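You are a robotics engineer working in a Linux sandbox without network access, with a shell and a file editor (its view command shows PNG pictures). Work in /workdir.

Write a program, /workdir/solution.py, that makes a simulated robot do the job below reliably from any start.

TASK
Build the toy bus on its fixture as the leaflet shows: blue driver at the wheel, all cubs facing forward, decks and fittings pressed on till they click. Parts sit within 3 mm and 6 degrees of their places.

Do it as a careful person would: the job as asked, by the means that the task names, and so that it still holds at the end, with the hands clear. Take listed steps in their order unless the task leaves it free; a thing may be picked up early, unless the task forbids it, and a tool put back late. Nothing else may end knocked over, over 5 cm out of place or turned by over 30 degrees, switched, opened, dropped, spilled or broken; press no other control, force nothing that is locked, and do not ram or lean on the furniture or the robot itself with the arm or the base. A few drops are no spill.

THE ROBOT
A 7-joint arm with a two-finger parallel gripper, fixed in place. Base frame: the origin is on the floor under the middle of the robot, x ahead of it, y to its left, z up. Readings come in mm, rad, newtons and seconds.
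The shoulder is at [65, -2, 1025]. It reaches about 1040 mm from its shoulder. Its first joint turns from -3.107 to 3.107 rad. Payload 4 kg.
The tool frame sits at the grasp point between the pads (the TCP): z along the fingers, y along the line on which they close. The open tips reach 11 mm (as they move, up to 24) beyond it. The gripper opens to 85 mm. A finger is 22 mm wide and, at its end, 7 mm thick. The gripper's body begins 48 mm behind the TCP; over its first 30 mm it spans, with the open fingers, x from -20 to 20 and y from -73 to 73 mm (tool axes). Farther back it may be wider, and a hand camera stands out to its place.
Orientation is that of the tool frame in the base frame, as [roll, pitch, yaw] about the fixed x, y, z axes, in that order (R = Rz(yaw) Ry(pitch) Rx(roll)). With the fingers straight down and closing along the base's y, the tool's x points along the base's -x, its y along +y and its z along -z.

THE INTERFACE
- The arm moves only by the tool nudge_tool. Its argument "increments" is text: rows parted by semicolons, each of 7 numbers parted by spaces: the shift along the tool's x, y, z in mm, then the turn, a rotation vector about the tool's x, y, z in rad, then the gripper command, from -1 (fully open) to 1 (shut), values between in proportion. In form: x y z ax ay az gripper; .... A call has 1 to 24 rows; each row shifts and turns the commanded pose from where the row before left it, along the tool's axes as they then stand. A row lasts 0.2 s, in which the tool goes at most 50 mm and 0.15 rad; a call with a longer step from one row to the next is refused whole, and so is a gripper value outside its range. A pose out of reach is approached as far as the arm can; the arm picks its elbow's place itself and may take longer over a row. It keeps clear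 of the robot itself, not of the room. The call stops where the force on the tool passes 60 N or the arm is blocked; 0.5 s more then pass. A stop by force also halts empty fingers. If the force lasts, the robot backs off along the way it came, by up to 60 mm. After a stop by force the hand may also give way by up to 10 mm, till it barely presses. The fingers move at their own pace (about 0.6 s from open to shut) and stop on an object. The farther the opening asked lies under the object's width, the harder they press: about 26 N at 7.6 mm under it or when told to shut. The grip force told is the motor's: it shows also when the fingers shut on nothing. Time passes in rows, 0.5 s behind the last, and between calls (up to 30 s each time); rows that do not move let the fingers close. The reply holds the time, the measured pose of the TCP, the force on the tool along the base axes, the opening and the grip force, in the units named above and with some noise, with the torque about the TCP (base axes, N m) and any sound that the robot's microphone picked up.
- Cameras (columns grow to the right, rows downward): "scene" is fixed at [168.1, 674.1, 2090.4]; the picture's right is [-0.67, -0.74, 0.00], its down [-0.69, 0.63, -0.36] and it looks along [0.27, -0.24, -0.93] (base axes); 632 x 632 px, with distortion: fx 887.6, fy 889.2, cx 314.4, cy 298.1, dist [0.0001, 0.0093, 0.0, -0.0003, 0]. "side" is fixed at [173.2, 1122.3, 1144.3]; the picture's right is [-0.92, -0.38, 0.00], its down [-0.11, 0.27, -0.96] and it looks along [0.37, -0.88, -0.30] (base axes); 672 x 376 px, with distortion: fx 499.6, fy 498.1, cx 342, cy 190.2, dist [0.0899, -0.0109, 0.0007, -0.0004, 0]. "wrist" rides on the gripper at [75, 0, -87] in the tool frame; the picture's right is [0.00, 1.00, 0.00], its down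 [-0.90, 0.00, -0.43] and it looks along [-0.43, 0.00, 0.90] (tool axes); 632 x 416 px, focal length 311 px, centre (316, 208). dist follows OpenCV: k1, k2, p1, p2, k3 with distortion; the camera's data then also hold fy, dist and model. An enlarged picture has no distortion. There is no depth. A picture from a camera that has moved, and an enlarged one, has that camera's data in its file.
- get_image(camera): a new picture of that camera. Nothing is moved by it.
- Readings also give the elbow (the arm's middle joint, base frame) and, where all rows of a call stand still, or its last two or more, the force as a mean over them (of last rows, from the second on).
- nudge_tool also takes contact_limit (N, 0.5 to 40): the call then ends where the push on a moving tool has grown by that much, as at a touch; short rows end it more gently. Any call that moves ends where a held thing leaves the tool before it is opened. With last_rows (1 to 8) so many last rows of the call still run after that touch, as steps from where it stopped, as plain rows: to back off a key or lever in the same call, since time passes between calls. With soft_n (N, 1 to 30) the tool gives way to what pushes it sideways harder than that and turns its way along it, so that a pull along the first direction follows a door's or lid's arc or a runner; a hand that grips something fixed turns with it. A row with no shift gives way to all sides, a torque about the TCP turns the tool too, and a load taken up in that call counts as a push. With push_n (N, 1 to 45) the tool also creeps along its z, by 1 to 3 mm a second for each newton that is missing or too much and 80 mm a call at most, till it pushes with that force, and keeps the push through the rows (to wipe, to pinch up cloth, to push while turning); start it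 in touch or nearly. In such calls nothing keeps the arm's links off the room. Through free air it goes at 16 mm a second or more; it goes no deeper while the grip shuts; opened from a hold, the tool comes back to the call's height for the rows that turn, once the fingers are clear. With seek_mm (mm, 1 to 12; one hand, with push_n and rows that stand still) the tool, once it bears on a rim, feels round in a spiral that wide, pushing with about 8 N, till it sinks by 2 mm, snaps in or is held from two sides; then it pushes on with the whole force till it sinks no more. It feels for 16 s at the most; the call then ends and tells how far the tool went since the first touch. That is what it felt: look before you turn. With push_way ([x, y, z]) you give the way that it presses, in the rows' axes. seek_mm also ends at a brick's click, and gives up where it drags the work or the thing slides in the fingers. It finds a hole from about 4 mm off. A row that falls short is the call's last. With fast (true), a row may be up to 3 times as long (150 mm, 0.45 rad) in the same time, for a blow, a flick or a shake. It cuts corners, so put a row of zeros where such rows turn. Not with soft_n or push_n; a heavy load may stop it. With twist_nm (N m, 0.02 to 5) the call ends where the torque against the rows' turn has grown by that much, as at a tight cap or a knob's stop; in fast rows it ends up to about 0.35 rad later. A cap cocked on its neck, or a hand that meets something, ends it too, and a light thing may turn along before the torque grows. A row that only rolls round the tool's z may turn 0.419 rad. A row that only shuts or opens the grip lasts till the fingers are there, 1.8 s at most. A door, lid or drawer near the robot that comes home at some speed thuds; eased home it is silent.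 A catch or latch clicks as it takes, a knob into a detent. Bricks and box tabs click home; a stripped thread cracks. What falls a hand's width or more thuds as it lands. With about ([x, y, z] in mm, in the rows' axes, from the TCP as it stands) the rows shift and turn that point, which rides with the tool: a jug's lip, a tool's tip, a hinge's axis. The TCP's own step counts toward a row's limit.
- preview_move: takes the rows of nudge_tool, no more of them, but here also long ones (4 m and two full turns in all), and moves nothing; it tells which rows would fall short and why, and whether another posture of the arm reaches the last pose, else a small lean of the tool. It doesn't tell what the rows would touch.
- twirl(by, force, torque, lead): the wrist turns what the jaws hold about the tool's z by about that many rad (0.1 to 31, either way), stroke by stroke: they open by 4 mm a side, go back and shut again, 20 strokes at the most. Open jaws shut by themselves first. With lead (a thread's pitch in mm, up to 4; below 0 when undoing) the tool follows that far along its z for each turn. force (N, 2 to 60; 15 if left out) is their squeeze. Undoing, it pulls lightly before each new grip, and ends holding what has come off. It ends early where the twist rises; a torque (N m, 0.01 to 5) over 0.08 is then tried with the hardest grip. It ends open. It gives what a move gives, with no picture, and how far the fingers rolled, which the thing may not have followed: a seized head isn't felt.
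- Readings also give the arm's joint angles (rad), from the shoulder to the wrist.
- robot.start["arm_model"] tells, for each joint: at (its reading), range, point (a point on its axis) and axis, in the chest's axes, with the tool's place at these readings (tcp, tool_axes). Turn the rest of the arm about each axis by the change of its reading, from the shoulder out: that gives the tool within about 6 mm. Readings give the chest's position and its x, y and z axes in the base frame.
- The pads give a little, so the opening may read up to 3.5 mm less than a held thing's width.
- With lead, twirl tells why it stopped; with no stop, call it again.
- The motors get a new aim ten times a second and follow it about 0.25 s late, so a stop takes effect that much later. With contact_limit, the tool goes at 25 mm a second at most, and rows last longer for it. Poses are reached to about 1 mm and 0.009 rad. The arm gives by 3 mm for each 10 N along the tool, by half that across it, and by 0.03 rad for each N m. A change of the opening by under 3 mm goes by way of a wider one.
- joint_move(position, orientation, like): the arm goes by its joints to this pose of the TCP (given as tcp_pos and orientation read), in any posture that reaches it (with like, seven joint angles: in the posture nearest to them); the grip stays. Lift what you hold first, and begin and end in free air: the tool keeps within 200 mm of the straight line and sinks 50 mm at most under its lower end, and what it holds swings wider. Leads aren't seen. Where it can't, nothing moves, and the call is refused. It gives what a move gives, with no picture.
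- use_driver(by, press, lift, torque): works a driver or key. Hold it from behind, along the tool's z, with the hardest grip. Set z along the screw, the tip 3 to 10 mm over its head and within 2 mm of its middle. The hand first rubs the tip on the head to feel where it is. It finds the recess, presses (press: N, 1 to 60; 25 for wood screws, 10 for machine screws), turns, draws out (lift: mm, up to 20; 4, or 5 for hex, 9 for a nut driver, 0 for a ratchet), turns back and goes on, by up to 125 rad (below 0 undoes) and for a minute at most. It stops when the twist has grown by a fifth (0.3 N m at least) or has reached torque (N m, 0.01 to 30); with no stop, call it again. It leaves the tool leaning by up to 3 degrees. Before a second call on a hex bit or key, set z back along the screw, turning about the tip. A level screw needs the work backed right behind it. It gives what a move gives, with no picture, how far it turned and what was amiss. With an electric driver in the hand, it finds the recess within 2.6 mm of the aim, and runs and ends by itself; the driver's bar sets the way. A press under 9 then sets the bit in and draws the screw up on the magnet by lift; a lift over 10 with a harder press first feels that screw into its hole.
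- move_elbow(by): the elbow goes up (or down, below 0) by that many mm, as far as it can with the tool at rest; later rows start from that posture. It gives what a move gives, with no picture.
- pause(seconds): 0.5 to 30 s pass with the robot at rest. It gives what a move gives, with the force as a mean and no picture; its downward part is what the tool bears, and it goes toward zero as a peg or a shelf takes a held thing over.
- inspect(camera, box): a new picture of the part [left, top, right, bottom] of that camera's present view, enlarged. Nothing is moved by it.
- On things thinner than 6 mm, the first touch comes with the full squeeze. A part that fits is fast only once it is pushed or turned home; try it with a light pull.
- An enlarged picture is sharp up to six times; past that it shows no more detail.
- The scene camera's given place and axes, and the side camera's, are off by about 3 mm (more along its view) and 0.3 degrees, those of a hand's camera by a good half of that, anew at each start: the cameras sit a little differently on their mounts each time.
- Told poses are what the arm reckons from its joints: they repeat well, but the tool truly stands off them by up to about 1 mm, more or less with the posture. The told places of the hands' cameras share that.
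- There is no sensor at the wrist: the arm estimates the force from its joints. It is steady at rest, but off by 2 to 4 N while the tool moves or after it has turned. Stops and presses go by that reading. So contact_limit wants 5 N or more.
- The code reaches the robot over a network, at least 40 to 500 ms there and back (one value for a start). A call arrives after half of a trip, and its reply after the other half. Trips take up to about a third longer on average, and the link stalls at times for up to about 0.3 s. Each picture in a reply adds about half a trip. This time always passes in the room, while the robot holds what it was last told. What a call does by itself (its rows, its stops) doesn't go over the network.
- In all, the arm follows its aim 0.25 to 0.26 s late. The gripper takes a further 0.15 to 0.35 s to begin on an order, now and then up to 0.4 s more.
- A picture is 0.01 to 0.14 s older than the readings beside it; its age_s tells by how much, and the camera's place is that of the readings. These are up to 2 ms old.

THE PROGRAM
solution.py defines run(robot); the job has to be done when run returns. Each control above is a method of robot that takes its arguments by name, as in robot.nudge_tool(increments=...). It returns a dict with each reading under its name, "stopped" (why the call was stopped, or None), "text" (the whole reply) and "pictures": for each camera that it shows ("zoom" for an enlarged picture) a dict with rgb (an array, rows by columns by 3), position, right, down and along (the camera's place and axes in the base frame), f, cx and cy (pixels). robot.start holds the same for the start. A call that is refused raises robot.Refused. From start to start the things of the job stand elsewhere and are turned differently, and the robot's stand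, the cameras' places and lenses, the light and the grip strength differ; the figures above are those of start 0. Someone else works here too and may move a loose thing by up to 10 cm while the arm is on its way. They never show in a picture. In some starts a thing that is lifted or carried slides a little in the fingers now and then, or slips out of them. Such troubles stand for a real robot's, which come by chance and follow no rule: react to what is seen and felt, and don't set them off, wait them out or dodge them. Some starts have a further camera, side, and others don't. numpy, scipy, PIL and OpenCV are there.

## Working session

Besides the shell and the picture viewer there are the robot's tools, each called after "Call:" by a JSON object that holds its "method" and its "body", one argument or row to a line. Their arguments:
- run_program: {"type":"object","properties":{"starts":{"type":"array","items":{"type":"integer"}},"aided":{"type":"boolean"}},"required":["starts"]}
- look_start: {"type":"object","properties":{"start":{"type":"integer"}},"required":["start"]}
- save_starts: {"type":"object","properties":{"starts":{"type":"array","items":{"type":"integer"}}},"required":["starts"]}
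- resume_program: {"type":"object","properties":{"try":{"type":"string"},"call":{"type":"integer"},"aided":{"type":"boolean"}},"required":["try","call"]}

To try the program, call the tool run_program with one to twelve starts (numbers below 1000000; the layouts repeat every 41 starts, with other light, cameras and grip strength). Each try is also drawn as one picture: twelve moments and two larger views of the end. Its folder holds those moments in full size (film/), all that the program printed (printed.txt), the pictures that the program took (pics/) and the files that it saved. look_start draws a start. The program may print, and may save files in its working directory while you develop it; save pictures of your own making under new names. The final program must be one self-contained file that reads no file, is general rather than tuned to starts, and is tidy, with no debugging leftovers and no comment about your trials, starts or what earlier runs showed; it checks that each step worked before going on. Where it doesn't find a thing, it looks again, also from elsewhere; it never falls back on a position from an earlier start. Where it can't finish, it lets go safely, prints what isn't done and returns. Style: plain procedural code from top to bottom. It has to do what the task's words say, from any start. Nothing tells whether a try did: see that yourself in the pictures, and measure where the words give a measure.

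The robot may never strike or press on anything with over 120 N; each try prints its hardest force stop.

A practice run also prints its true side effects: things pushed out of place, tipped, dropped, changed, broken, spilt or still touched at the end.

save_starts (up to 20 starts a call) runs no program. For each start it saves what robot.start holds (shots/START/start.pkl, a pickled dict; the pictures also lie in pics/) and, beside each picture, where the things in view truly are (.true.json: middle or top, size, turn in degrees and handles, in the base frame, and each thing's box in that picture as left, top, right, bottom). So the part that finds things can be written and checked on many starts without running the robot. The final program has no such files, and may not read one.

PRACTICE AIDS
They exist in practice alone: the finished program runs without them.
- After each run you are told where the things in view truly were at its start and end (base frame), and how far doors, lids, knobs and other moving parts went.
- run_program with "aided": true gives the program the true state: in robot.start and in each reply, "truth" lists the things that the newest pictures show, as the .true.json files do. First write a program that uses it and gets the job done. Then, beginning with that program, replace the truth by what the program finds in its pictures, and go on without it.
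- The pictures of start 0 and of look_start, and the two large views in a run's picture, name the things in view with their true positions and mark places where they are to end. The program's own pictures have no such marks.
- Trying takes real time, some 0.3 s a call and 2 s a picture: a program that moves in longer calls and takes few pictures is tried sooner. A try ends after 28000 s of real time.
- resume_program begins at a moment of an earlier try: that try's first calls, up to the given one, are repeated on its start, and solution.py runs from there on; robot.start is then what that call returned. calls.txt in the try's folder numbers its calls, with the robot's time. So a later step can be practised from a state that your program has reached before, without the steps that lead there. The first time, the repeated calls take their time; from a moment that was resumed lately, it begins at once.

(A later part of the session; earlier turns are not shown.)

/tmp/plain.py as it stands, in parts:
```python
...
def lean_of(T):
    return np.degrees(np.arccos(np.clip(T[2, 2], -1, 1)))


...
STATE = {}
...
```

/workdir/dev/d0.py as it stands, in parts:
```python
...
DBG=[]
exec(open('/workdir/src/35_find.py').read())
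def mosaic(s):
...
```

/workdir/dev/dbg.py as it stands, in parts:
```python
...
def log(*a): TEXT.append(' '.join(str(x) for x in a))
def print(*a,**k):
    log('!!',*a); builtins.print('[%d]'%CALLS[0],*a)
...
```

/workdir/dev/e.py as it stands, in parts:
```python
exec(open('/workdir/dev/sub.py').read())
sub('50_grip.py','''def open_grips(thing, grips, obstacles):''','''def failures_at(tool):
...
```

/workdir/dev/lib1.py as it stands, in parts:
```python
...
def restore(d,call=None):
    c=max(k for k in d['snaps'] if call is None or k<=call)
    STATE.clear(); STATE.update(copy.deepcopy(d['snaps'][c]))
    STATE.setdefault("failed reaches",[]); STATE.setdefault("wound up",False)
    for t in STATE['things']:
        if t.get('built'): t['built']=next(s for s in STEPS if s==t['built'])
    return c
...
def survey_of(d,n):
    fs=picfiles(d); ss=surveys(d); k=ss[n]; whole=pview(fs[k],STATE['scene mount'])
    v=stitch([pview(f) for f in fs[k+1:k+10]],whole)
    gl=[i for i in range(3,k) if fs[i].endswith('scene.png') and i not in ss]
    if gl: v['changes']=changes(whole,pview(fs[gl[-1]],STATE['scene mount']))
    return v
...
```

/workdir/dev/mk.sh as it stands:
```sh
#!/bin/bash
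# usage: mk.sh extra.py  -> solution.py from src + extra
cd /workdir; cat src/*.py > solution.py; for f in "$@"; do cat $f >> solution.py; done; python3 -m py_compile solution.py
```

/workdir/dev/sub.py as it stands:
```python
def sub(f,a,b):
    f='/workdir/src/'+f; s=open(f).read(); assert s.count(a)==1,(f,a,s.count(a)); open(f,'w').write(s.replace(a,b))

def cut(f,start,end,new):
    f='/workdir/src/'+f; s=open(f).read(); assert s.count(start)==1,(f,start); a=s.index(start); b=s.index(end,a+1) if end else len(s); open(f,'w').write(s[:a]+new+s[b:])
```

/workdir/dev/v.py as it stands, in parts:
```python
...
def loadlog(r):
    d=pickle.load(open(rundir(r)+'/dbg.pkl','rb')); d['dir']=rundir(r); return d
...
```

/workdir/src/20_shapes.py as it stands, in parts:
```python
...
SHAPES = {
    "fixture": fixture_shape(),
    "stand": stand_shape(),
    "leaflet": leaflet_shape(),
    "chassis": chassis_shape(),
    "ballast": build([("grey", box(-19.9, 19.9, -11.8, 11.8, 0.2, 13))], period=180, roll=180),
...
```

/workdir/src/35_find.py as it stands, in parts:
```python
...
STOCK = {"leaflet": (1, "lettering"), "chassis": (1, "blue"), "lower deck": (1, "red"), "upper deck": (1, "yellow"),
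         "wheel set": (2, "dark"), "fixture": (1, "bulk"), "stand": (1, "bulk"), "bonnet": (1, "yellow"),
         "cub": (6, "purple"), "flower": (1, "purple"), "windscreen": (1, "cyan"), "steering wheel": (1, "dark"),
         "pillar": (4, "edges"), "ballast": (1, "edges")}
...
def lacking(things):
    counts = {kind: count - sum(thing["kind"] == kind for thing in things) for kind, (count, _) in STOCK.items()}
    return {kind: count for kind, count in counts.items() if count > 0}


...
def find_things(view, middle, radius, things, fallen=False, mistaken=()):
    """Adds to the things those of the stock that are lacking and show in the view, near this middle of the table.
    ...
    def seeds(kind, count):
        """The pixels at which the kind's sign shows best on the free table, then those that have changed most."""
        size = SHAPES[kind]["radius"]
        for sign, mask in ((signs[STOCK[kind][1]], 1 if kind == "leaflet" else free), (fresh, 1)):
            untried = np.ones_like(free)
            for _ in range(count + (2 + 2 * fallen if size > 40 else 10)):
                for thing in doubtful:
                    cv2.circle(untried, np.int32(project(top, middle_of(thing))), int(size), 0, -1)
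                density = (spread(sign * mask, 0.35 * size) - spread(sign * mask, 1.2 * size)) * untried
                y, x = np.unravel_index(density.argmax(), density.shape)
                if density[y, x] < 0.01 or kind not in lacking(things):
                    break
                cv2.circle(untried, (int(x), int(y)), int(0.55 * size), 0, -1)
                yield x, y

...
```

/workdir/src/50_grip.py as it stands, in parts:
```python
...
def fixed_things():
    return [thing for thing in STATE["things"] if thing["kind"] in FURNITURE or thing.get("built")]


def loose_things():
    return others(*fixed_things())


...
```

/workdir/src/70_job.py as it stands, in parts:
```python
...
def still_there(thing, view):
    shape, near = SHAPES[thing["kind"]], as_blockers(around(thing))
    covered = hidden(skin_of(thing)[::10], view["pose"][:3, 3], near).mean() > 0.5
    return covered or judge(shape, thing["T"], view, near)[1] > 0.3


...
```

View /workdir/dev/m1.png

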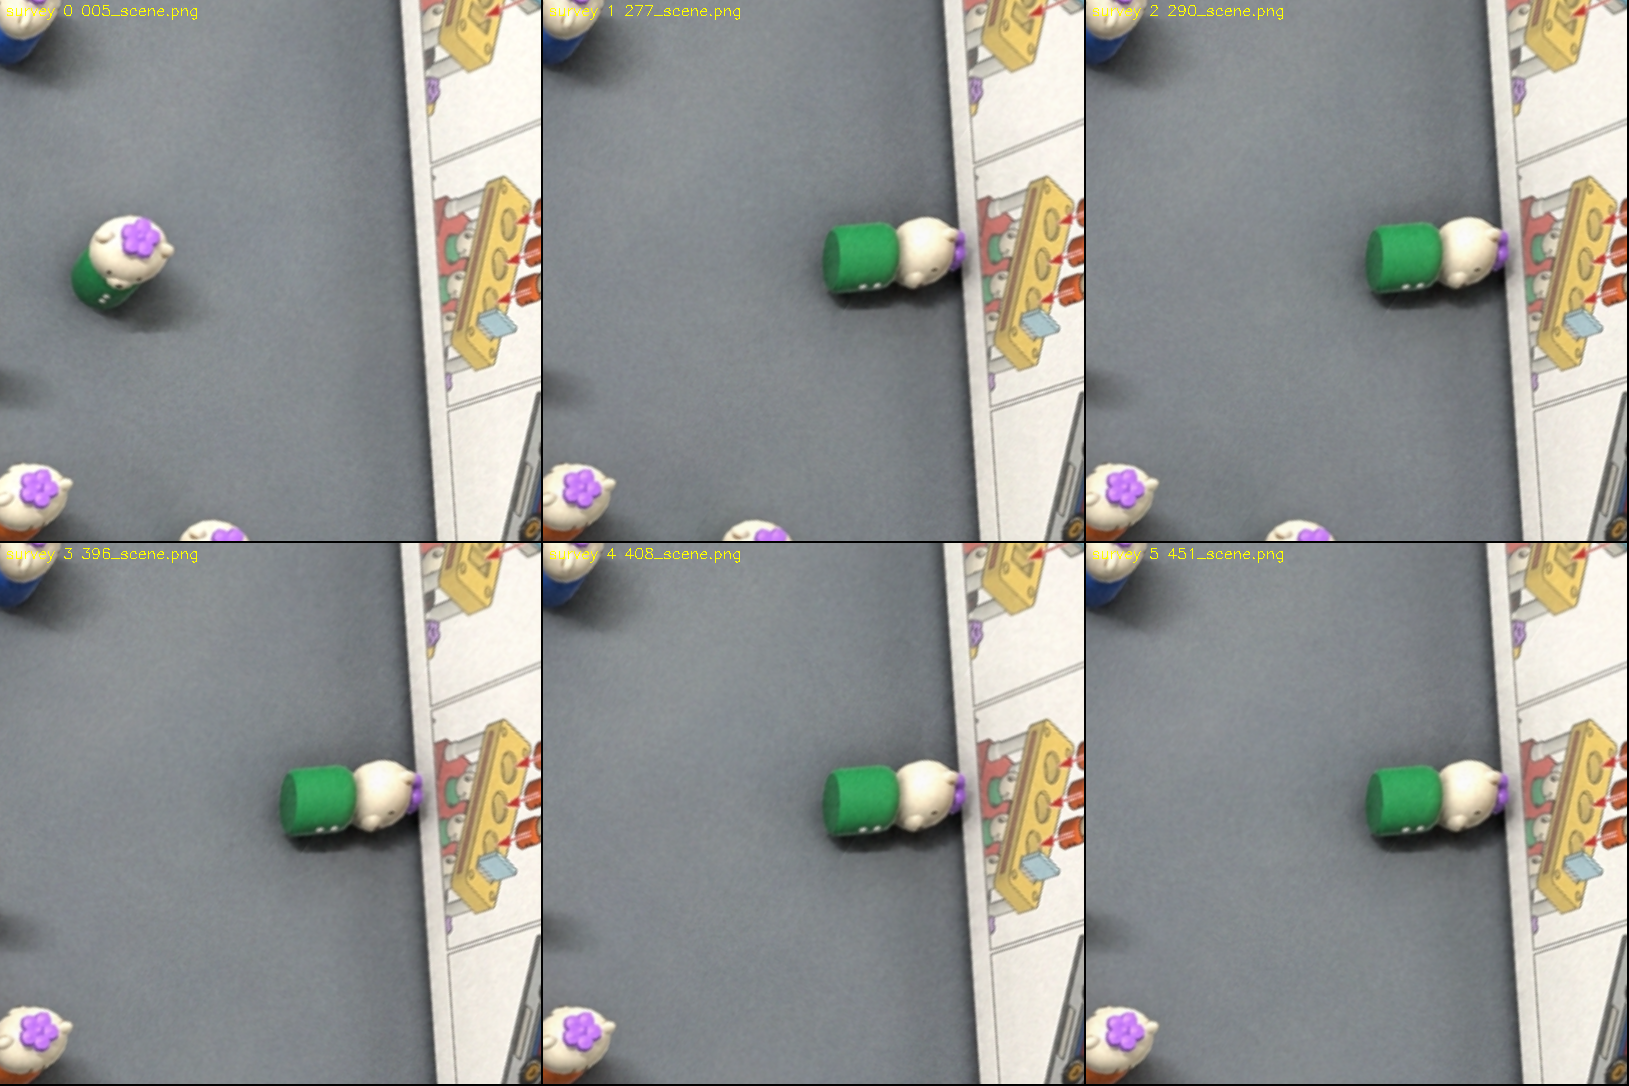

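```bash
cd /workdir && cp -r src dev/src_027 && python3 - <<'E'
exec(open('/workdir/dev/sub.py').read())
sub('35_find.py','''        """The pixels at which the kind's sign shows best on the free table, then those that have changed most."""
        size = SHAPES[kind]["radius"]
        for sign, mask in ((signs[STOCK[kind][1]], 1 if kind == "leaflet" else free), (fresh, 1)):
''','''        """The pixels at which the kind's sign shows best, then those that have changed, then all else unexplained."""
        size, own = SHAPES[kind]["radius"], signs[STOCK[kind][1]]
        for sign, mask in ((own, 1 if kind == "leaflet" else free), (fresh, 1), (~plain * fallen, free)):
''')
E
cat dev/p0.py; cat > dev/x3.py <<'E'
exec(open('/workdir/dev/lib1.py').read())
import time,sys
d=loadlog('027_start83'); c=restore(d,239); print(c)
old=best_near
v=survey_of(d,1); v.pop('changes',None)
of=find_fallen
def find_fallen(kind,view,ray,things,changed):
    t=of(kind,view,ray,things,changed); print(kind,ray[-5],'%.2f'%t['score'],t.get('T',np.eye(4))[:3,3]); return t
t0=time.time()
top,bare=find_things(v,np.array([600,200,STATE['table']]),650,STATE['things'],True,STATE['mistaken'])
print(lacking(STATE['things']),time.time()-t0)
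E
dev/mk.sh dev/dbg.py; python3 dev/x3.py
```

```text
import sys,time,pickle,glob,json
for f in sorted(glob.glob('/workdir/src/*.py')): exec(open(f).read())
np.set_printoptions(precision=2,suppress=True,linewidth=160)
sys.path.insert(0,'/workdir/dev')
from sheet import sheet
239
cub [680.71 248.63 748.43] 0.63 [671.94 249.36 750.35]
{} 2.1755142211914062
```

```bash
cd /workdir && nproc; cat dev/mkres.py; cat > dev/x4.py <<'E'
exec(open('/workdir/dev/lib1.py').read())
import os,sys
from multiprocessing import Pool
NEW=find_things
g=dict(globals()); exec(open('/workdir/dev/src_027/35_find.py').read(),g); OLD=g['find_things']
def job(a):
    r,c,n=a
    cv2.setNumThreads(1)
    try:
        d=loadlog(r); out=[]
        for f in (OLD,NEW):
            restore(d,c); v=survey_of(d,n)
            if not STATE.get('earlier view'): v.pop('changes',None)
            STATE["things"] = fixed_things() + [t for t in loose_things() if still_there(t,v)]
            k=len(STATE['things']); t0=time.process_time()
            f(v,np.array([600,200,STATE['table']]),650,STATE['things'],True,STATE.get('mistaken',[]))
            out.append(('; '.join('%s %s %.2f L%.0f'%(t['kind'],t['T'][:3,3].round(),t['score'],lean_of(t['T'])) for t in STATE['things'][k:])+' lack %s'%lacking(STATE['things']),time.process_time()-t0))
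        return '%s %d %s %s (%.0f/%.0f s)'%(r,c,out[0][0],'SAME' if out[0][0]==out[1][0] else '\n    -> '+out[1][0],out[0][1],out[1][1])
    except Exception as e: return '%s %d ERR %r'%(r,c,e)
jobs=[]
for p in sorted(glob.glob('/workdir/runs/0*/log.txt')):
    r=p.split('/')[-2]
    if r[:3] not in ('019','024','026','027'): continue
    n=0
    for i,m in enumerate(re.finditer(r'STOCK call (\d+) - (\d+)',open(p).read())):
        a,b=int(m[1]),int(m[2])
        if 0<i<4: jobs.append((r,a,n))
        n+=1+(b-a>20)
with Pool(6) as P:
    for s in P.imap(job,jobs): print(s,flush=True)
E
OMP_NUM_THREADS=1 OPENBLAS_NUM_THREADS=1 timeout 560 python3 dev/x4.py
```

```text
2
# usage: python3 dev/mkres.py RUN CALL [body.py] -> dev/res.py (state of the snapshot embedded); prints the call to resume at
import base64,zlib
exec(open('/workdir/dev/lib1.py').read())
d=loadlog(sys.argv[1]); restore(d,100); plain_of(d); tv=STATE['table view'],STATE['bare table']
c=restore(d,int(sys.argv[2])); STATE['table view'],STATE['bare table']=tv
STATE['table view']={k:v for k,v in STATE['table view'].items() if k in ('pose','f','centre')}
STATE['wrist view']['rgb']=np.zeros((416,632,3),np.uint8); STATE['earlier view']=None
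blob=base64.b64encode(zlib.compress(pickle.dumps(dict(STATE)))).decode()
open('/workdir/dev/res.py','w').write('''
import base64,zlib,pickle
def begin(robot):
    STATE.clear(); STATE.update(pickle.loads(zlib.decompress(base64.b64decode(%r)))); STATE['robot']=robot
    for t in STATE['things']:
        if t.get('built'): t['built']=next(s for s in STEPS if s==t['built'])
    note(robot.pause(seconds=0.5)); STATE['aimed']=STATE['tool']
'''%blob+(open(sys.argv[3]).read() if len(sys.argv)>3 else ''))
print('resume at call',c)
019_start43 41 chassis [473. 447. 741.] 0.59 L0 lack {} SAME (17/31 s)
019_start48 40 chassis [286. 318. 739.] 0.88 L0 lack {} SAME (1/1 s)
019_start50 77 ballast [505. 347. 768.] 0.82 L5 lack {} SAME (11/12 s)
019_start50 382 cub [657. 468. 753.] 0.62 L90 lack {} SAME (2/2 s)
019_start50 806 cub [546.  80. 741.] 0.64 L0 lack {} SAME (2/2 s)
019_start53 269 cub [746. 207. 740.] 0.67 L0 lack {} SAME (2/19 s)
019_start53 401 flower [520. 346. 740.] 0.85 L0 lack {} SAME (1/1 s)
019_start53 431 flower [520. 346. 740.] 0.84 L0 lack {} SAME (1/1 s)
019_start55 677 cub [777. -14. 740.] 0.72 L0 lack {} SAME (1/1 s)
019_start61 539 upper deck [705. 606. 757.] 0.59 L180; cub [687. 221. 753.] 0.58 L90 lack {} SAME (13/44 s)
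019_start61 604 upper deck [705. 606. 757.] 0.60 L180 lack {} SAME (8/8 s)
019_start61 624 upper deck [705. 606. 757.] 0.60 L180 lack {} SAME (9/23 s)
024_start49 219 steering wheel [434. 242. 740.] 0.81 L0 lack {} SAME (1/1 s)
024_start49 482 pillar [560.  43. 747.] 0.50 L90 lack {} SAME (6/11 s)
024_start49 539 pillar [544.  12. 747.] 0.88 L90 lack {} SAME (1/1 s)
024_start52 41 chassis [401. 398. 740.] 0.76 L0 lack {} SAME (1/1 s)
024_start54 241 bonnet [437. 362. 762.] 0.80 L156; steering wheel [402. 340. 741.] 0.40 L0 lack {} SAME (12/23 s)
024_start56 79 ballast [629. 319. 740.] 0.66 L0 lack {} SAME (2/2 s)
024_start59 618 upper deck [664. 448. 756.] 0.69 L180 lack {} SAME (2/2 s)
024_start59 639 upper deck [664. 448. 756.] 0.70 L180 lack {} SAME (2/2 s)
024_start59 660 upper deck [664. 448. 756.] 0.70 L180 lack {} SAME (2/2 s)
026_start136 227 lower deck [568. 375. 820.] 0.56 L173 lack {} SAME (32/47 s)
026_start63 303 cub [547. 288. 751.] 0.72 L87 lack {} SAME (1/1 s)
026_start63 400 cub [446. 248. 805.] 0.64 L87 lack {} SAME (3/3 s)
026_start84 204 lower deck [528. 382. 741.] 0.82 L0 lack {} SAME (1/1 s)
026_start84 443 flower [535. -70. 741.] 0.48 L0 lack {} SAME (7/15 s)
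027_start65 38 chassis [381. 227. 740.] 0.87 L0 lack {} SAME (1/1 s)
027_start69 486 pillar [657.  98. 740.] 0.63 L0 lack {} SAME (1/1 s)
027_start83 239  lack {'cub': 1} 
    -> cub [672. 249. 750.] 0.63 L86 lack {} (0/2 s)
027_start83 353  lack {'cub': 1} 
    -> cub [672. 249. 750.] 0.64 L86 lack {} (0/2 s)
027_start83 407  lack {'cub': 1} 
    -> cub [672. 249. 750.] 0.64 L86 lack {} (0/2 s)
027_start88 349 bonnet [509. 191. 762.] 0.80 L156 lack {} SAME (3/2 s)
027_start88 509 pillar [639.  66. 747.] 0.90 L90 lack {} SAME (1/1 s)
027_start89 683 cub [545.  29. 751.] 0.71 L87 lack {} SAME (1/2 s)
027_start91 252 cub [580. 188. 740.] 0.75 L0 lack {} SAME (1/1 s)
```

```bash
cd /workdir && python3 dev/mkres.py 027_start83 239 && dev/mk.sh dev/res.py dev/dbg.py && sed -n 236,243p runs/027_start83/calls.txt | cut -c1-140
```

```text
resume at call 239
236 424.7 s nudge_tool
237 425.7 s nudge_tool
238 425.8 s inspect
239 457.6 s nudge_tool
240 458.9 s move_elbow
241 463.9 s nudge_tool
242 464.0 s get_image
243 464.2 s inspect
```

Call:
{"method": "resume_program", "body": {
  "try": "027_start83",
  "call": 239
}}

```text
start 83: the program ran to its end; ended at 1581 s after 563 calls; force stops 0; side effects: none; picture: runs/028_start83/film.png
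truly, at the start (base frame, mm): bus chassis middle [334.0, 550.0, 750.0], turned 27.0 degrees; ballast weight middle [327.0, 144.0, 746.0], turned -53.0 degrees; wheel set middle [415.0, 36.0, 763.0], turned -90.0 degrees; wheel set middle [415.0, -26.0, 763.0], turned -90.0 degrees; windscreen middle [547.0, 592.0, 755.0], turned -57.0 degrees; blue driver cub middle [580.0, 329.0, 761.0], turned -105.0 degrees; green passenger cub middle [613.0, 246.0, 761.0], turned -13.0 degrees; green passenger cub middle [641.0, 148.0, 761.0], turned -35.0 degrees; orange passenger cub middle [580.0, 168.0, 761.0], turned -166.0 degrees; orange passenger cub middle [541.0, 46.0, 761.0], turned 163.0 degrees; orange passenger cub middle [595.0, -25.0, 761.0], turned 180.0 degrees; lower deck middle [468.0, 458.0, 759.0], turned -93.0 degrees; steering wheel middle [327.0, 328.0, 748.0], turned -62.0 degrees; deck pillar middle [358.0, 199.0, 765.0], turned -114.0 degrees; deck pillar middle [632.0, -110.0, 765.0], turned 166.0 degrees; deck pillar middle [489.0, -67.0, 765.0], turned 24.0 degrees
truly, at the end (base frame, mm): bus chassis middle [501.0, 240.0, 766.0], turned -90.0 degrees; ballast weight middle [501.0, 240.0, 770.0], turned -90.0 degrees; wheel set middle [500.0, 292.0, 771.0], turned -90.0 degrees; wheel set middle [501.0, 188.0, 771.0], turned 90.0 degrees; windscreen middle [501.0, 209.0, 859.0], turned -90.0 degrees; blue driver cub middle [501.0, 222.0, 803.0], turned 0.0 degrees; green passenger cub middle [501.0, 292.0, 803.0], turned 0.0 degrees; green passenger cub middle [500.0, 257.0, 803.0], turned 0.0 degrees; orange passenger cub middle [501.0, 295.0, 861.0], turned 0.0 degrees; orange passenger cub middle [501.0, 262.0, 861.0], turned 0.0 degrees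; orange passenger cub middle [501.0, 229.0, 861.0], turned 0.0 degrees; lower deck middle [501.0, 240.0, 783.0], turned -90.0 degrees; steering wheel middle [501.0, 199.0, 802.0], turned -91.0 degrees; deck pillar middle [519.0, 316.0, 819.0], turned -131.0 degrees; deck pillar middle [520.0, 196.0, 819.0], turned -166.0 degrees; deck pillar middle [482.0, 196.0, 819.0], turned -11.0 degrees
[14] STOCK call 1 - 14 lacking {} gone [] new ['cub [672, 249, 750] 0.64 LEAN 86']
[563] The bus is built.
[563] END pics 147 t=1581 cpu 179
```

```bash
cd /workdir && dev/mk.sh dev/dbg.py && rm -rf dev/src_029 && cp -r src dev/src_029 && grep -c "base64" solution.py; df -h /workdir | tail -1
```

```text
0
/dev/vda        252G   12G   70G  14% /
```

Call:
{"method": "run_program", "body": {
  "starts": [96,97,98,99,103,104,105,106,107,108,109,110]
}}

```text
start 96: the program ran to its end; ended at 1508 s after 814 calls; force stops 0; side effects: none; picture: runs/029_start96/film.png
truly, at the start (base frame, mm): bus chassis middle [480.0, 188.0, 750.0], turned 91.0 degrees; ballast weight middle [769.0, 279.0, 746.0], turned 65.0 degrees; wheel set middle [565.0, -14.0, 763.0], turned -90.0 degrees; wheel set middle [565.0, -76.0, 763.0], turned -90.0 degrees; windscreen middle [681.0, 360.0, 755.0], turned 35.0 degrees; blue driver cub middle [733.0, 208.0, 761.0], turned 137.0 degrees; green passenger cub middle [818.0, 245.0, 761.0], turned 81.0 degrees; green passenger cub middle [717.0, 152.0, 761.0], turned -118.0 degrees; orange passenger cub middle [718.0, 3.0, 761.0], turned -38.0 degrees; orange passenger cub middle [776.0, 75.0, 761.0], turned -10.0 degrees; orange passenger cub middle [820.0, 51.0, 761.0], turned -72.0 degrees; lower deck middle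 [605.0, 455.0, 759.0], turned -22.0 degrees; steering wheel middle [556.0, 150.0, 748.0], turned -93.0 degrees; deck pillar middle [757.0, -112.0, 765.0], turned 33.0 degrees; deck pillar middle [566.0, 99.0, 765.0], turned -149.0 degrees; deck pillar middle [615.0, 69.0, 765.0], turned 85.0 degrees
truly, at the end (base frame, mm): bus chassis middle [650.0, 190.0, 766.0], turned -90.0 degrees; ballast weight middle [650.0, 190.0, 770.0], turned -90.0 degrees; wheel set middle [650.0, 242.0, 771.0], turned 90.0 degrees; wheel set middle [651.0, 138.0, 771.0], turned 90.0 degrees; windscreen middle [651.0, 160.0, 859.0], turned 90.0 degrees; blue driver cub middle [651.0, 172.0, 803.0], turned 1.0 degrees; green passenger cub middle [650.0, 207.0, 803.0], turned 1.0 degrees; green passenger cub middle [651.0, 242.0, 803.0], turned 0.0 degrees; orange passenger cub middle [651.0, 212.0, 861.0], turned 0.0 degrees; orange passenger cub middle [651.0, 245.0, 861.0], turned 0.0 degrees; orange passenger cub middle [650.0, 179.0, 861.0], turned 0.0 degrees; lower deck middle [650.0, 190.0, 783.0], turned -90.0 degrees; steering wheel middle [651.0, 149.0, 802.0], turned 149.0 degrees; deck pillar middle [632.0, 146.0, 819.0], turned 2.0 degrees; deck pillar middle [631.0, 266.0, 819.0], turned 175.0 degrees; deck pillar middle [669.0, 266.0, 819.0], turned 84.0 degrees
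[608] Setback: the arm was stopped in row 17: the held thing left the tool; the commanded pose is now the measured one
[625] STOCK call 611 - 625 lacking {} gone [] new ['upper deck [602, 493, 740] 0.86']
[814] The bus is built.
[814] END pics 216 t=1508 cpu 183

start 97: the program ran to its end; ended at 1638 s after 859 calls; force stops 0; side effects: none; picture: runs/029_start97/film.png
truly, at the start (base frame, mm): bus chassis middle [416.0, 598.0, 750.0], turned -49.0 degrees; ballast weight middle [624.0, 317.0, 746.0], turned -57.0 degrees; wheel set middle [465.0, 86.0, 763.0], turned -90.0 degrees; wheel set middle [465.0, 24.0, 763.0], turned -90.0 degrees; windscreen middle [624.0, 435.0, 755.0], turned 83.0 degrees; blue driver cub middle [709.0, 424.0, 761.0], turned 53.0 degrees; green passenger cub middle [655.0, 399.0, 761.0], turned 14.0 degrees; green passenger cub middle [622.0, 247.0, 761.0], turned 116.0 degrees; orange passenger cub middle [613.0, 194.0, 761.0], turned -58.0 degrees; orange passenger cub middle [518.0, 164.0, 761.0], turned 52.0 degrees; orange passenger cub middle [698.0, 121.0, 761.0], turned -59.0 degrees; lower deck middle [541.0, 525.0, 759.0], turned -88.0 degrees; steering wheel middle [476.0, 369.0, 748.0], turned 23.0 degrees; deck pillar middle [696.0, 359.0, 765.0], turned -17.0 degrees; deck pillar middle [413.0, 186.0, 765.0], turned -16.0 degrees; deck pillar middle [609.0, 79.0, 765.0], turned -80.0 degrees
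truly, at the end (base frame, mm): bus chassis middle [550.0, 290.0, 766.0], turned -90.0 degrees; ballast weight middle [550.0, 290.0, 770.0], turned 90.0 degrees; wheel set middle [550.0, 342.0, 771.0], turned -89.0 degrees; wheel set middle [550.0, 238.0, 771.0], turned -90.0 degrees; windscreen middle [551.0, 259.0, 859.0], turned 90.0 degrees; blue driver cub middle [550.0, 271.0, 803.0], turned 3.0 degrees; green passenger cub middle [550.0, 306.0, 803.0], turned -1.0 degrees; green passenger cub middle [550.0, 342.0, 803.0], turned 2.0 degrees; orange passenger cub middle [550.0, 345.0, 861.0], turned 0.0 degrees; orange passenger cub middle [551.0, 279.0, 861.0], turned 0.0 degrees; orange passenger cub middle [551.0, 312.0, 861.0], turned 0.0 degrees; lower deck middle [550.0, 290.0, 783.0], turned -90.0 degrees; steering wheel middle [551.0, 249.0, 802.0], turned 30.0 degrees; deck pillar middle [569.0, 366.0, 819.0], turned -13.0 degrees; deck pillar middle [532.0, 246.0, 819.0], turned -72.0 degrees; deck pillar middle [570.0, 246.0, 819.0], turned -51.0 degrees
[415] Setback: the bonnet doesn't go into its place
[859] The bus is built.
[859] END pics 218 t=1638 cpu 234

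start 98: the program ran to its end; ended at 1798 s after 899 calls; force stops 0; side effects: none; picture: runs/029_start98/film.png
truly, at the start (base frame, mm): bus chassis middle [495.0, 559.0, 750.0], turned 137.0 degrees; ballast weight middle [560.0, 172.0, 746.0], turned 72.0 degrees; wheel set middle [565.0, 36.0, 763.0], turned -90.0 degrees; wheel set middle [565.0, -26.0, 763.0], turned -90.0 degrees; windscreen middle [462.0, 267.0, 755.0], turned -75.0 degrees; blue driver cub middle [800.0, 249.0, 761.0], turned -108.0 degrees; green passenger cub middle [714.0, 244.0, 761.0], turned 18.0 degrees; green passenger cub middle [755.0, 152.0, 761.0], turned -147.0 degrees; orange passenger cub middle [624.0, 113.0, 761.0], turned -34.0 degrees; orange passenger cub middle [725.0, -3.0, 761.0], turned -109.0 degrees; orange passenger cub middle [883.0, -49.0, 761.0], turned 95.0 degrees; lower deck middle [643.0, 554.0, 759.0], turned 104.0 degrees; steering wheel middle [540.0, 251.0, 748.0], turned 179.0 degrees; deck pillar middle [761.0, -103.0, 765.0], turned -173.0 degrees; deck pillar middle [806.0, -88.0, 765.0], turned -101.0 degrees; deck pillar middle [725.0, 85.0, 765.0], turned 52.0 degrees
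truly, at the end (base frame, mm): bus chassis middle [650.0, 240.0, 766.0], turned -90.0 degrees; ballast weight middle [651.0, 240.0, 770.0], turned 90.0 degrees; wheel set middle [650.0, 292.0, 771.0], turned -90.0 degrees; wheel set middle [650.0, 187.0, 771.0], turned 90.0 degrees; windscreen middle [650.0, 209.0, 859.0], turned -90.0 degrees; blue driver cub middle [651.0, 221.0, 803.0], turned 0.0 degrees; green passenger cub middle [650.0, 291.0, 803.0], turned 1.0 degrees; green passenger cub middle [650.0, 256.0, 803.0], turned 0.0 degrees; orange passenger cub middle [650.0, 294.0, 861.0], turned 2.0 degrees; orange passenger cub middle [651.0, 261.0, 861.0], turned 1.0 degrees; orange passenger cub middle [651.0, 228.0, 861.0], turned 0.0 degrees; lower deck middle [650.0, 240.0, 783.0], turned -90.0 degrees; steering wheel middle [650.0, 199.0, 802.0], turned 172.0 degrees; deck pillar middle [669.0, 316.0, 819.0], turned -132.0 degrees; deck pillar middle [631.0, 196.0, 819.0], turned -130.0 degrees; deck pillar middle [631.0, 316.0, 819.0], turned 76.0 degrees
[74] Setback: the arm was stopped in row 1: the held thing left the tool; the commanded pose is now the measured one
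[89] STOCK call 76 - 89 lacking {} gone [] new ['chassis [478, 456, 762] 0.52 LEAN 180']
[899] Not done: steering wheel (sits wrong)
[899] END pics 232 t=1798 cpu 220

start 99: the program ran to its end; ended at 1259 s after 715 calls; force stops 0; side effects: none; picture: runs/029_start99/film.png
truly, at the start (base frame, mm): bus chassis middle [498.0, 456.0, 750.0], turned 122.0 degrees; ballast weight middle [485.0, 38.0, 746.0], turned 14.0 degrees; wheel set middle [515.0, -64.0, 763.0], turned -90.0 degrees; wheel set middle [515.0, -126.0, 763.0], turned -90.0 degrees; windscreen middle [378.0, 94.0, 755.0], turned 145.0 degrees; blue driver cub middle [696.0, 159.0, 761.0], turned -175.0 degrees; green passenger cub middle [698.0, 56.0, 761.0], turned -72.0 degrees; green passenger cub middle [781.0, 36.0, 761.0], turned 89.0 degrees; orange passenger cub middle [699.0, -9.0, 761.0], turned 4.0 degrees; orange passenger cub middle [729.0, -60.0, 761.0], turned 134.0 degrees; orange passenger cub middle [834.0, -177.0, 761.0], turned -143.0 degrees; lower deck middle [613.0, 430.0, 759.0], turned -90.0 degrees; steering wheel middle [470.0, 182.0, 748.0], turned -17.0 degrees; deck pillar middle [450.0, -167.0, 765.0], turned 58.0 degrees; deck pillar middle [653.0, 21.0, 765.0], turned 146.0 degrees; deck pillar middle [666.0, -135.0, 765.0], turned -83.0 degrees
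truly, at the end (base frame, mm): bus chassis middle [600.0, 140.0, 766.0], turned -90.0 degrees; ballast weight middle [601.0, 141.0, 770.0], turned 90.0 degrees; wheel set middle [600.0, 193.0, 771.0], turned 90.0 degrees; wheel set middle [601.0, 88.0, 771.0], turned 90.0 degrees; windscreen middle [601.0, 109.0, 859.0], turned -90.0 degrees; blue driver cub middle [600.0, 121.0, 803.0], turned 0.0 degrees; green passenger cub middle [600.0, 191.0, 803.0], turned 0.0 degrees; green passenger cub middle [601.0, 156.0, 803.0], turned 1.0 degrees; orange passenger cub middle [601.0, 195.0, 861.0], turned 0.0 degrees; orange passenger cub middle [601.0, 161.0, 861.0], turned 0.0 degrees; orange passenger cub middle [601.0, 128.0, 861.0], turned -3.0 degrees; lower deck middle [600.0, 140.0, 783.0], turned -90.0 degrees; steering wheel middle [601.0, 99.0, 802.0], turned -90.0 degrees; deck pillar middle [620.0, 96.0, 819.0], turned 85.0 degrees; deck pillar middle [581.0, 216.0, 819.0], turned 118.0 degrees; deck pillar middle [619.0, 216.0, 819.0], turned -53.0 degrees
[715] The bus is built.
[715] END pics 187 t=1259 cpu 141

start 103: the program ran to its end; ended at 1294 s after 725 calls; force stops 0; side effects: none; picture: runs/029_start103/film.png
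truly, at the start (base frame, mm): bus chassis middle [436.0, 363.0, 750.0], turned -99.0 degrees; ballast weight middle [425.0, 232.0, 746.0], turned 106.0 degrees; wheel set middle [465.0, -14.0, 763.0], turned -90.0 degrees; wheel set middle [465.0, -76.0, 763.0], turned -90.0 degrees; windscreen middle [385.0, 484.0, 755.0], turned 40.0 degrees; blue driver cub middle [617.0, 255.0, 761.0], turned -47.0 degrees; green passenger cub middle [671.0, 252.0, 761.0], turned 23.0 degrees; green passenger cub middle [665.0, 86.0, 761.0], turned 53.0 degrees; orange passenger cub middle [570.0, -4.0, 761.0], turned 75.0 degrees; orange passenger cub middle [661.0, -39.0, 761.0], turned 114.0 degrees; orange passenger cub middle [662.0, 30.0, 761.0], turned -147.0 degrees; lower deck middle [537.0, 430.0, 759.0], turned -94.0 degrees; steering wheel middle [458.0, 168.0, 748.0], turned 92.0 degrees; deck pillar middle [523.0, 309.0, 765.0], turned -120.0 degrees; deck pillar middle [644.0, -124.0, 765.0], turned -7.0 degrees; deck pillar middle [529.0, 53.0, 765.0], turned -115.0 degrees
truly, at the end (base frame, mm): bus chassis middle [550.0, 190.0, 766.0], turned -90.0 degrees; ballast weight middle [551.0, 190.0, 770.0], turned 90.0 degrees; wheel set middle [550.0, 242.0, 771.0], turned 90.0 degrees; wheel set middle [550.0, 138.0, 771.0], turned 90.0 degrees; windscreen middle [550.0, 159.0, 859.0], turned 90.0 degrees; blue driver cub middle [550.0, 172.0, 803.0], turned 0.0 degrees; green passenger cub middle [551.0, 242.0, 803.0], turned 1.0 degrees; green passenger cub middle [550.0, 206.0, 803.0], turned 0.0 degrees; orange passenger cub middle [551.0, 244.0, 861.0], turned 0.0 degrees; orange passenger cub middle [551.0, 178.0, 861.0], turned 0.0 degrees; orange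 passenger cub middle [551.0, 211.0, 861.0], turned 0.0 degrees; lower deck middle [550.0, 190.0, 783.0], turned -90.0 degrees; steering wheel middle [550.0, 149.0, 802.0], turned 150.0 degrees; deck pillar middle [531.0, 266.0, 819.0], turned 141.0 degrees; deck pillar middle [531.0, 146.0, 819.0], turned -14.0 degrees; deck pillar middle [569.0, 266.0, 819.0], turned -118.0 degrees
[725] The bus is built.
[725] END pics 197 t=1294 cpu 176

start 104: the program ran to its end; ended at 1530 s after 738 calls; force stops 0; side effects: none; picture: runs/029_start104/film.png
truly, at the start (base frame, mm): bus chassis middle [348.0, 370.0, 750.0], turned 83.0 degrees; ballast weight middle [242.0, 523.0, 746.0], turned -144.0 degrees; wheel set middle [365.0, 36.0, 763.0], turned -90.0 degrees; wheel set middle [365.0, -26.0, 763.0], turned -90.0 degrees; windscreen middle [361.0, 234.0, 755.0], turned 137.0 degrees; blue driver cub middle [520.0, 359.0, 761.0], turned 58.0 degrees; green passenger cub middle [546.0, 249.0, 761.0], turned 46.0 degrees; green passenger cub middle [606.0, 277.0, 761.0], turned -82.0 degrees; orange passenger cub middle [517.0, 141.0, 761.0], turned -57.0 degrees; orange passenger cub middle [593.0, 101.0, 761.0], turned -53.0 degrees; orange passenger cub middle [533.0, 73.0, 761.0], turned -170.0 degrees; lower deck middle [449.0, 474.0, 759.0], turned -92.0 degrees; steering wheel middle [273.0, 307.0, 748.0], turned 157.0 degrees; deck pillar middle [249.0, 123.0, 765.0], turned 122.0 degrees; deck pillar middle [538.0, -61.0, 765.0], turned 150.0 degrees; deck pillar middle [554.0, 197.0, 765.0], turned 28.0 degrees
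truly, at the end (base frame, mm): bus chassis middle [450.0, 240.0, 766.0], turned -90.0 degrees; ballast weight middle [450.0, 241.0, 770.0], turned -90.0 degrees; wheel set middle [450.0, 292.0, 771.0], turned -90.0 degrees; wheel set middle [450.0, 188.0, 771.0], turned 90.0 degrees; windscreen middle [450.0, 209.0, 859.0], turned 90.0 degrees; blue driver cub middle [451.0, 222.0, 803.0], turned 0.0 degrees; green passenger cub middle [450.0, 292.0, 803.0], turned 1.0 degrees; green passenger cub middle [450.0, 257.0, 803.0], turned 1.0 degrees; orange passenger cub middle [449.0, 295.0, 861.0], turned 1.0 degrees; orange passenger cub middle [450.0, 229.0, 861.0], turned 0.0 degrees; orange passenger cub middle [450.0, 262.0, 861.0], turned -1.0 degrees; lower deck middle [450.0, 240.0, 783.0], turned -90.0 degrees; steering wheel middle [450.0, 199.0, 802.0], turned 150.0 degrees; deck pillar middle [431.0, 196.0, 819.0], turned 99.0 degrees; deck pillar middle [469.0, 196.0, 819.0], turned -176.0 degrees; deck pillar middle [431.0, 316.0, 819.0], turned 92.0 degrees
[613] Setback: the cub has been moved
[625] STOCK call 614 - 625 lacking {} gone [] new ['cub [589, 165, 740] 0.80']
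[738] The bus is built.
[738] END pics 201 t=1529 cpu 157

start 105: the program ran to its end; ended at 1541 s after 786 calls; force stops 0; side effects: none; picture: runs/029_start105/film.png
truly, at the start (base frame, mm): bus chassis middle [440.0, 674.0, 750.0], turned -77.0 degrees; ballast weight middle [600.0, 514.0, 746.0], turned 86.0 degrees; wheel set middle [465.0, 136.0, 763.0], turned -90.0 degrees; wheel set middle [465.0, 74.0, 763.0], turned -90.0 degrees; windscreen middle [626.0, 352.0, 755.0], turned -120.0 degrees; blue driver cub middle [627.0, 402.0, 761.0], turned 110.0 degrees; green passenger cub middle [613.0, 194.0, 761.0], turned 22.0 degrees; green passenger cub middle [682.0, 355.0, 761.0], turned 105.0 degrees; orange passenger cub middle [736.0, 174.0, 761.0], turned 36.0 degrees; orange passenger cub middle [609.0, 93.0, 761.0], turned -91.0 degrees; orange passenger cub middle [657.0, 24.0, 761.0], turned -91.0 degrees; lower deck middle [534.0, 606.0, 759.0], turned -93.0 degrees; steering wheel middle [425.0, 364.0, 748.0], turned 11.0 degrees; deck pillar middle [452.0, 262.0, 765.0], turned -61.0 degrees; deck pillar middle [533.0, 141.0, 765.0], turned -12.0 degrees; deck pillar middle [335.0, 203.0, 765.0], turned 166.0 degrees
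truly, at the end (base frame, mm): bus chassis middle [550.0, 340.0, 766.0], turned -90.0 degrees; ballast weight middle [550.0, 341.0, 770.0], turned 90.0 degrees; wheel set middle [551.0, 392.0, 771.0], turned -90.0 degrees; wheel set middle [550.0, 289.0, 771.0], turned -90.0 degrees; windscreen middle [551.0, 310.0, 859.0], turned 90.0 degrees; blue driver cub middle [550.0, 321.0, 803.0], turned 1.0 degrees; green passenger cub middle [551.0, 357.0, 803.0], turned -1.0 degrees; green passenger cub middle [550.0, 392.0, 803.0], turned 0.0 degrees; orange passenger cub middle [550.0, 395.0, 861.0], turned 0.0 degrees; orange passenger cub middle [551.0, 362.0, 861.0], turned 0.0 degrees; orange passenger cub middle [551.0, 329.0, 861.0], turned 1.0 degrees; lower deck middle [550.0, 340.0, 783.0], turned -90.0 degrees; steering wheel middle [551.0, 299.0, 802.0], turned -90.0 degrees; deck pillar middle [531.0, 416.0, 819.0], turned 2.0 degrees; deck pillar middle [569.0, 416.0, 819.0], turned 14.0 degrees; deck pillar middle [532.0, 296.0, 819.0], turned -132.0 degrees
[786] The bus is built.
[786] END pics 199 t=1540 cpu 163

start 106: the program ran to its end; ended at 1412 s after 709 calls; force stops 0; side effects: none; picture: runs/029_start106/film.png
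truly, at the start (base frame, mm): bus chassis middle [394.0, 284.0, 750.0], turned 38.0 degrees; ballast weight middle [343.0, 113.0, 746.0], turned -129.0 degrees; wheel set middle [465.0, -64.0, 763.0], turned -90.0 degrees; wheel set middle [465.0, -126.0, 763.0], turned -90.0 degrees; windscreen middle [639.0, 47.0, 755.0], turned 17.0 degrees; blue driver cub middle [625.0, 204.0, 761.0], turned 38.0 degrees; green passenger cub middle [645.0, 126.0, 761.0], turned 117.0 degrees; green passenger cub middle [688.0, 78.0, 761.0], turned -100.0 degrees; orange passenger cub middle [579.0, -4.0, 761.0], turned 126.0 degrees; orange passenger cub middle [693.0, -67.0, 761.0], turned 117.0 degrees; orange passenger cub middle [687.0, -125.0, 761.0], turned 125.0 degrees; lower deck middle [545.0, 415.0, 759.0], turned -90.0 degrees; steering wheel middle [533.0, 285.0, 748.0], turned 24.0 degrees; deck pillar middle [420.0, 99.0, 765.0], turned -112.0 degrees; deck pillar middle [646.0, -80.0, 765.0], turned -93.0 degrees; deck pillar middle [633.0, -43.0, 765.0], turned 177.0 degrees
truly, at the end (base frame, mm): bus chassis middle [551.0, 140.0, 766.0], turned -90.0 degrees; ballast weight middle [551.0, 140.0, 770.0], turned -90.0 degrees; wheel set middle [551.0, 192.0, 771.0], turned 90.0 degrees; wheel set middle [551.0, 88.0, 771.0], turned 90.0 degrees; windscreen middle [550.0, 109.0, 859.0], turned 90.0 degrees; blue driver cub middle [551.0, 121.0, 803.0], turned 0.0 degrees; green passenger cub middle [551.0, 191.0, 803.0], turned -1.0 degrees; green passenger cub middle [550.0, 156.0, 803.0], turned 0.0 degrees; orange passenger cub middle [550.0, 194.0, 861.0], turned 0.0 degrees; orange passenger cub middle [551.0, 161.0, 861.0], turned -1.0 degrees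; orange passenger cub middle [550.0, 128.0, 861.0], turned 0.0 degrees; lower deck middle [551.0, 140.0, 783.0], turned -90.0 degrees; steering wheel middle [551.0, 99.0, 802.0], turned -91.0 degrees; deck pillar middle [531.0, 216.0, 819.0], turned -146.0 degrees; deck pillar middle [532.0, 96.0, 819.0], turned -120.0 degrees; deck pillar middle [569.0, 216.0, 819.0], turned -155.0 degrees
[709] The bus is built.
[709] END pics 187 t=1412 cpu 151

start 107: the program ran to its end; ended at 1407 s after 764 calls; force stops 0; side effects: none; picture: runs/029_start107/film.png
truly, at the start (base frame, mm): bus chassis middle [387.0, 363.0, 750.0], turned -71.0 degrees; ballast weight middle [396.0, 107.0, 746.0], turned -65.0 degrees; wheel set middle [465.0, -14.0, 763.0], turned -90.0 degrees; wheel set middle [465.0, -76.0, 763.0], turned -90.0 degrees; windscreen middle [353.0, 235.0, 755.0], turned 120.0 degrees; blue driver cub middle [661.0, 256.0, 761.0], turned -4.0 degrees; green passenger cub middle [721.0, 185.0, 761.0], turned -5.0 degrees; green passenger cub middle [623.0, 170.0, 761.0], turned -109.0 degrees; orange passenger cub middle [664.0, 104.0, 761.0], turned -161.0 degrees; orange passenger cub middle [573.0, -83.0, 761.0], turned 105.0 degrees; orange passenger cub middle [620.0, -77.0, 761.0], turned 177.0 degrees; lower deck middle [545.0, 440.0, 759.0], turned -92.0 degrees; steering wheel middle [446.0, 193.0, 748.0], turned 52.0 degrees; deck pillar middle [690.0, -125.0, 765.0], turned 154.0 degrees; deck pillar middle [398.0, 208.0, 765.0], turned -135.0 degrees; deck pillar middle [665.0, 146.0, 765.0], turned -4.0 degrees
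truly, at the end (base frame, mm): bus chassis middle [550.0, 190.0, 766.0], turned -90.0 degrees; ballast weight middle [551.0, 191.0, 770.0], turned -90.0 degrees; wheel set middle [550.0, 243.0, 771.0], turned 90.0 degrees; wheel set middle [550.0, 138.0, 771.0], turned 90.0 degrees; windscreen middle [550.0, 160.0, 859.0], turned 90.0 degrees; blue driver cub middle [551.0, 172.0, 803.0], turned 0.0 degrees; green passenger cub middle [551.0, 207.0, 803.0], turned 0.0 degrees; green passenger cub middle [550.0, 242.0, 803.0], turned 0.0 degrees; orange passenger cub middle [550.0, 245.0, 861.0], turned 0.0 degrees; orange passenger cub middle [550.0, 212.0, 861.0], turned 0.0 degrees; orange passenger cub middle [550.0, 179.0, 861.0], turned 0.0 degrees; lower deck middle [550.0, 190.0, 783.0], turned -90.0 degrees; steering wheel middle [550.0, 149.0, 802.0], turned 29.0 degrees; deck pillar middle [569.0, 146.0, 819.0], turned -167.0 degrees; deck pillar middle [531.0, 146.0, 819.0], turned 166.0 degrees; deck pillar middle [531.0, 266.0, 819.0], turned 84.0 degrees
[641] Setback: the cub doesn't sit right
[764] The bus is built.
[764] END pics 197 t=1407 cpu 200

start 108: the program ran to its end; ended at 1952 s after 851 calls; force stops 0; side effects: none; picture: runs/029_start108/film.png
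truly, at the start (base frame, mm): bus chassis middle [442.0, 658.0, 750.0], turned 84.0 degrees; ballast weight middle [665.0, 425.0, 746.0], turned 115.0 degrees; wheel set middle [465.0, 136.0, 763.0], turned -90.0 degrees; wheel set middle [465.0, 74.0, 763.0], turned -90.0 degrees; windscreen middle [475.0, 368.0, 755.0], turned -96.0 degrees; blue driver cub middle [664.0, 279.0, 761.0], turned 10.0 degrees; green passenger cub middle [717.0, 407.0, 761.0], turned 175.0 degrees; green passenger cub middle [487.0, 272.0, 761.0], turned 20.0 degrees; orange passenger cub middle [705.0, 175.0, 761.0], turned -19.0 degrees; orange passenger cub middle [628.0, 147.0, 761.0], turned -178.0 degrees; orange passenger cub middle [614.0, -4.0, 761.0], turned 176.0 degrees; lower deck middle [531.0, 565.0, 759.0], turned -83.0 degrees; steering wheel middle [438.0, 299.0, 748.0], turned 115.0 degrees; deck pillar middle [721.0, 68.0, 765.0], turned 167.0 degrees; deck pillar middle [432.0, -42.0, 765.0], turned 23.0 degrees; deck pillar middle [613.0, 397.0, 765.0], turned 91.0 degrees
truly, at the end (base frame, mm): bus chassis middle [551.0, 340.0, 766.0], turned -90.0 degrees; ballast weight middle [551.0, 341.0, 770.0], turned 90.0 degrees; wheel set middle [550.0, 393.0, 771.0], turned -90.0 degrees; wheel set middle [550.0, 288.0, 771.0], turned -90.0 degrees; windscreen middle [551.0, 310.0, 859.0], turned -90.0 degrees; blue driver cub middle [551.0, 322.0, 803.0], turned 0.0 degrees; green passenger cub middle [551.0, 357.0, 803.0], turned 0.0 degrees; green passenger cub middle [551.0, 392.0, 803.0], turned 0.0 degrees; orange passenger cub middle [551.0, 362.0, 861.0], turned 0.0 degrees; orange passenger cub middle [550.0, 395.0, 861.0], turned 0.0 degrees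; orange passenger cub middle [551.0, 329.0, 861.0], turned 0.0 degrees; lower deck middle [551.0, 340.0, 783.0], turned -90.0 degrees; steering wheel middle [551.0, 299.0, 802.0], turned 30.0 degrees; deck pillar middle [569.0, 416.0, 819.0], turned -179.0 degrees; deck pillar middle [532.0, 296.0, 819.0], turned 107.0 degrees; deck pillar middle [531.0, 416.0, 819.0], turned 4.0 degrees
[626] Setback: the upper deck has been moved
[641] STOCK call 627 - 641 lacking {} gone [] new ['upper deck [647, 597, 740] 0.60']
[851] The bus is built.
[851] END pics 223 t=1952 cpu 264

start 109: the program ran to its end; ended at 1675 s after 747 calls; force stops 0; side effects: none; picture: runs/029_start109/film.png
truly, at the start (base frame, mm): bus chassis middle [432.0, 460.0, 750.0], turned 64.0 degrees; ballast weight middle [356.0, 285.0, 746.0], turned -125.0 degrees; wheel set middle [465.0, 36.0, 763.0], turned -90.0 degrees; wheel set middle [465.0, -26.0, 763.0], turned -90.0 degrees; windscreen middle [659.0, 340.0, 755.0], turned 169.0 degrees; blue driver cub middle [732.0, 283.0, 761.0], turned 55.0 degrees; green passenger cub middle [654.0, 290.0, 761.0], turned -140.0 degrees; green passenger cub middle [681.0, 214.0, 761.0], turned 63.0 degrees; orange passenger cub middle [742.0, 136.0, 761.0], turned 112.0 degrees; orange passenger cub middle [666.0, 116.0, 761.0], turned -119.0 degrees; orange passenger cub middle [573.0, 19.0, 761.0], turned 26.0 degrees; lower deck middle [545.0, 490.0, 759.0], turned -92.0 degrees; steering wheel middle [474.0, 324.0, 748.0], turned 82.0 degrees; deck pillar middle [338.0, 13.0, 765.0], turned -109.0 degrees; deck pillar middle [445.0, 221.0, 765.0], turned -177.0 degrees; deck pillar middle [603.0, 118.0,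 765.0], turned 64.0 degrees
truly, at the end (base frame, mm): bus chassis middle [551.0, 240.0, 766.0], turned -90.0 degrees; ballast weight middle [551.0, 241.0, 770.0], turned -90.0 degrees; wheel set middle [550.0, 293.0, 771.0], turned -90.0 degrees; wheel set middle [551.0, 188.0, 771.0], turned 90.0 degrees; windscreen middle [551.0, 210.0, 859.0], turned -90.0 degrees; blue driver cub middle [551.0, 222.0, 803.0], turned 1.0 degrees; green passenger cub middle [551.0, 292.0, 803.0], turned 1.0 degrees; green passenger cub middle [550.0, 257.0, 803.0], turned 0.0 degrees; orange passenger cub middle [551.0, 262.0, 861.0], turned 0.0 degrees; orange passenger cub middle [551.0, 295.0, 861.0], turned 0.0 degrees; orange passenger cub middle [551.0, 229.0, 861.0], turned -1.0 degrees; lower deck middle [551.0, 240.0, 783.0], turned -90.0 degrees; steering wheel middle [550.0, 199.0, 802.0], turned 150.0 degrees; deck pillar middle [569.0, 196.0, 819.0], turned -72.0 degrees; deck pillar middle [532.0, 316.0, 819.0], turned -118.0 degrees; deck pillar middle [570.0, 316.0, 819.0], turned 96.0 degrees
[747] The bus is built.
[747] END pics 193 t=1675 cpu 186

start 110: the program ran to its end; ended at 1307 s after 736 calls; force stops 0; side effects: none; picture: runs/029_start110/film.png
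truly, at the start (base frame, mm): bus chassis middle [404.0, 532.0, 750.0], turned -95.0 degrees; ballast weight middle [390.0, 251.0, 746.0], turned 125.0 degrees; wheel set middle [415.0, 86.0, 763.0], turned -90.0 degrees; wheel set middle [415.0, 24.0, 763.0], turned -90.0 degrees; windscreen middle [314.0, 500.0, 755.0], turned -127.0 degrees; blue driver cub middle [665.0, 357.0, 761.0], turned -113.0 degrees; green passenger cub middle [594.0, 254.0, 761.0], turned 71.0 degrees; green passenger cub middle [573.0, 330.0, 761.0], turned 109.0 degrees; orange passenger cub middle [631.0, 210.0, 761.0], turned -174.0 degrees; orange passenger cub middle [533.0, 76.0, 761.0], turned -66.0 degrees; orange passenger cub middle [708.0, 57.0, 761.0], turned 37.0 degrees; lower deck middle [487.0, 523.0, 759.0], turned -94.0 degrees; steering wheel middle [343.0, 306.0, 748.0], turned -118.0 degrees; deck pillar middle [316.0, 76.0, 765.0], turned -141.0 degrees; deck pillar middle [734.0, -42.0, 765.0], turned -113.0 degrees; deck pillar middle [634.0, -99.0, 765.0], turned -114.0 degrees
truly, at the end (base frame, mm): bus chassis middle [501.0, 290.0, 766.0], turned -90.0 degrees; ballast weight middle [501.0, 290.0, 770.0], turned 90.0 degrees; wheel set middle [501.0, 343.0, 771.0], turned -90.0 degrees; wheel set middle [501.0, 239.0, 771.0], turned -90.0 degrees; windscreen middle [501.0, 259.0, 859.0], turned -89.0 degrees; blue driver cub middle [501.0, 272.0, 803.0], turned -1.0 degrees; green passenger cub middle [501.0, 307.0, 803.0], turned 1.0 degrees; green passenger cub middle [500.0, 341.0, 803.0], turned 0.0 degrees; orange passenger cub middle [500.0, 345.0, 861.0], turned 0.0 degrees; orange passenger cub middle [500.0, 312.0, 861.0], turned 0.0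 degrees; orange passenger cub middle [501.0, 278.0, 861.0], turned 0.0 degrees; lower deck middle [501.0, 290.0, 783.0], turned -90.0 degrees; steering wheel middle [501.0, 249.0, 802.0], turned 150.0 degrees; deck pillar middle [519.0, 366.0, 819.0], turned -142.0 degrees; deck pillar middle [482.0, 246.0, 819.0], turned -23.0 degrees; deck pillar middle [520.0, 246.0, 819.0], turned -77.0 degrees
[736] The bus is built.
[736] END pics 191 t=1307 cpu 148
```

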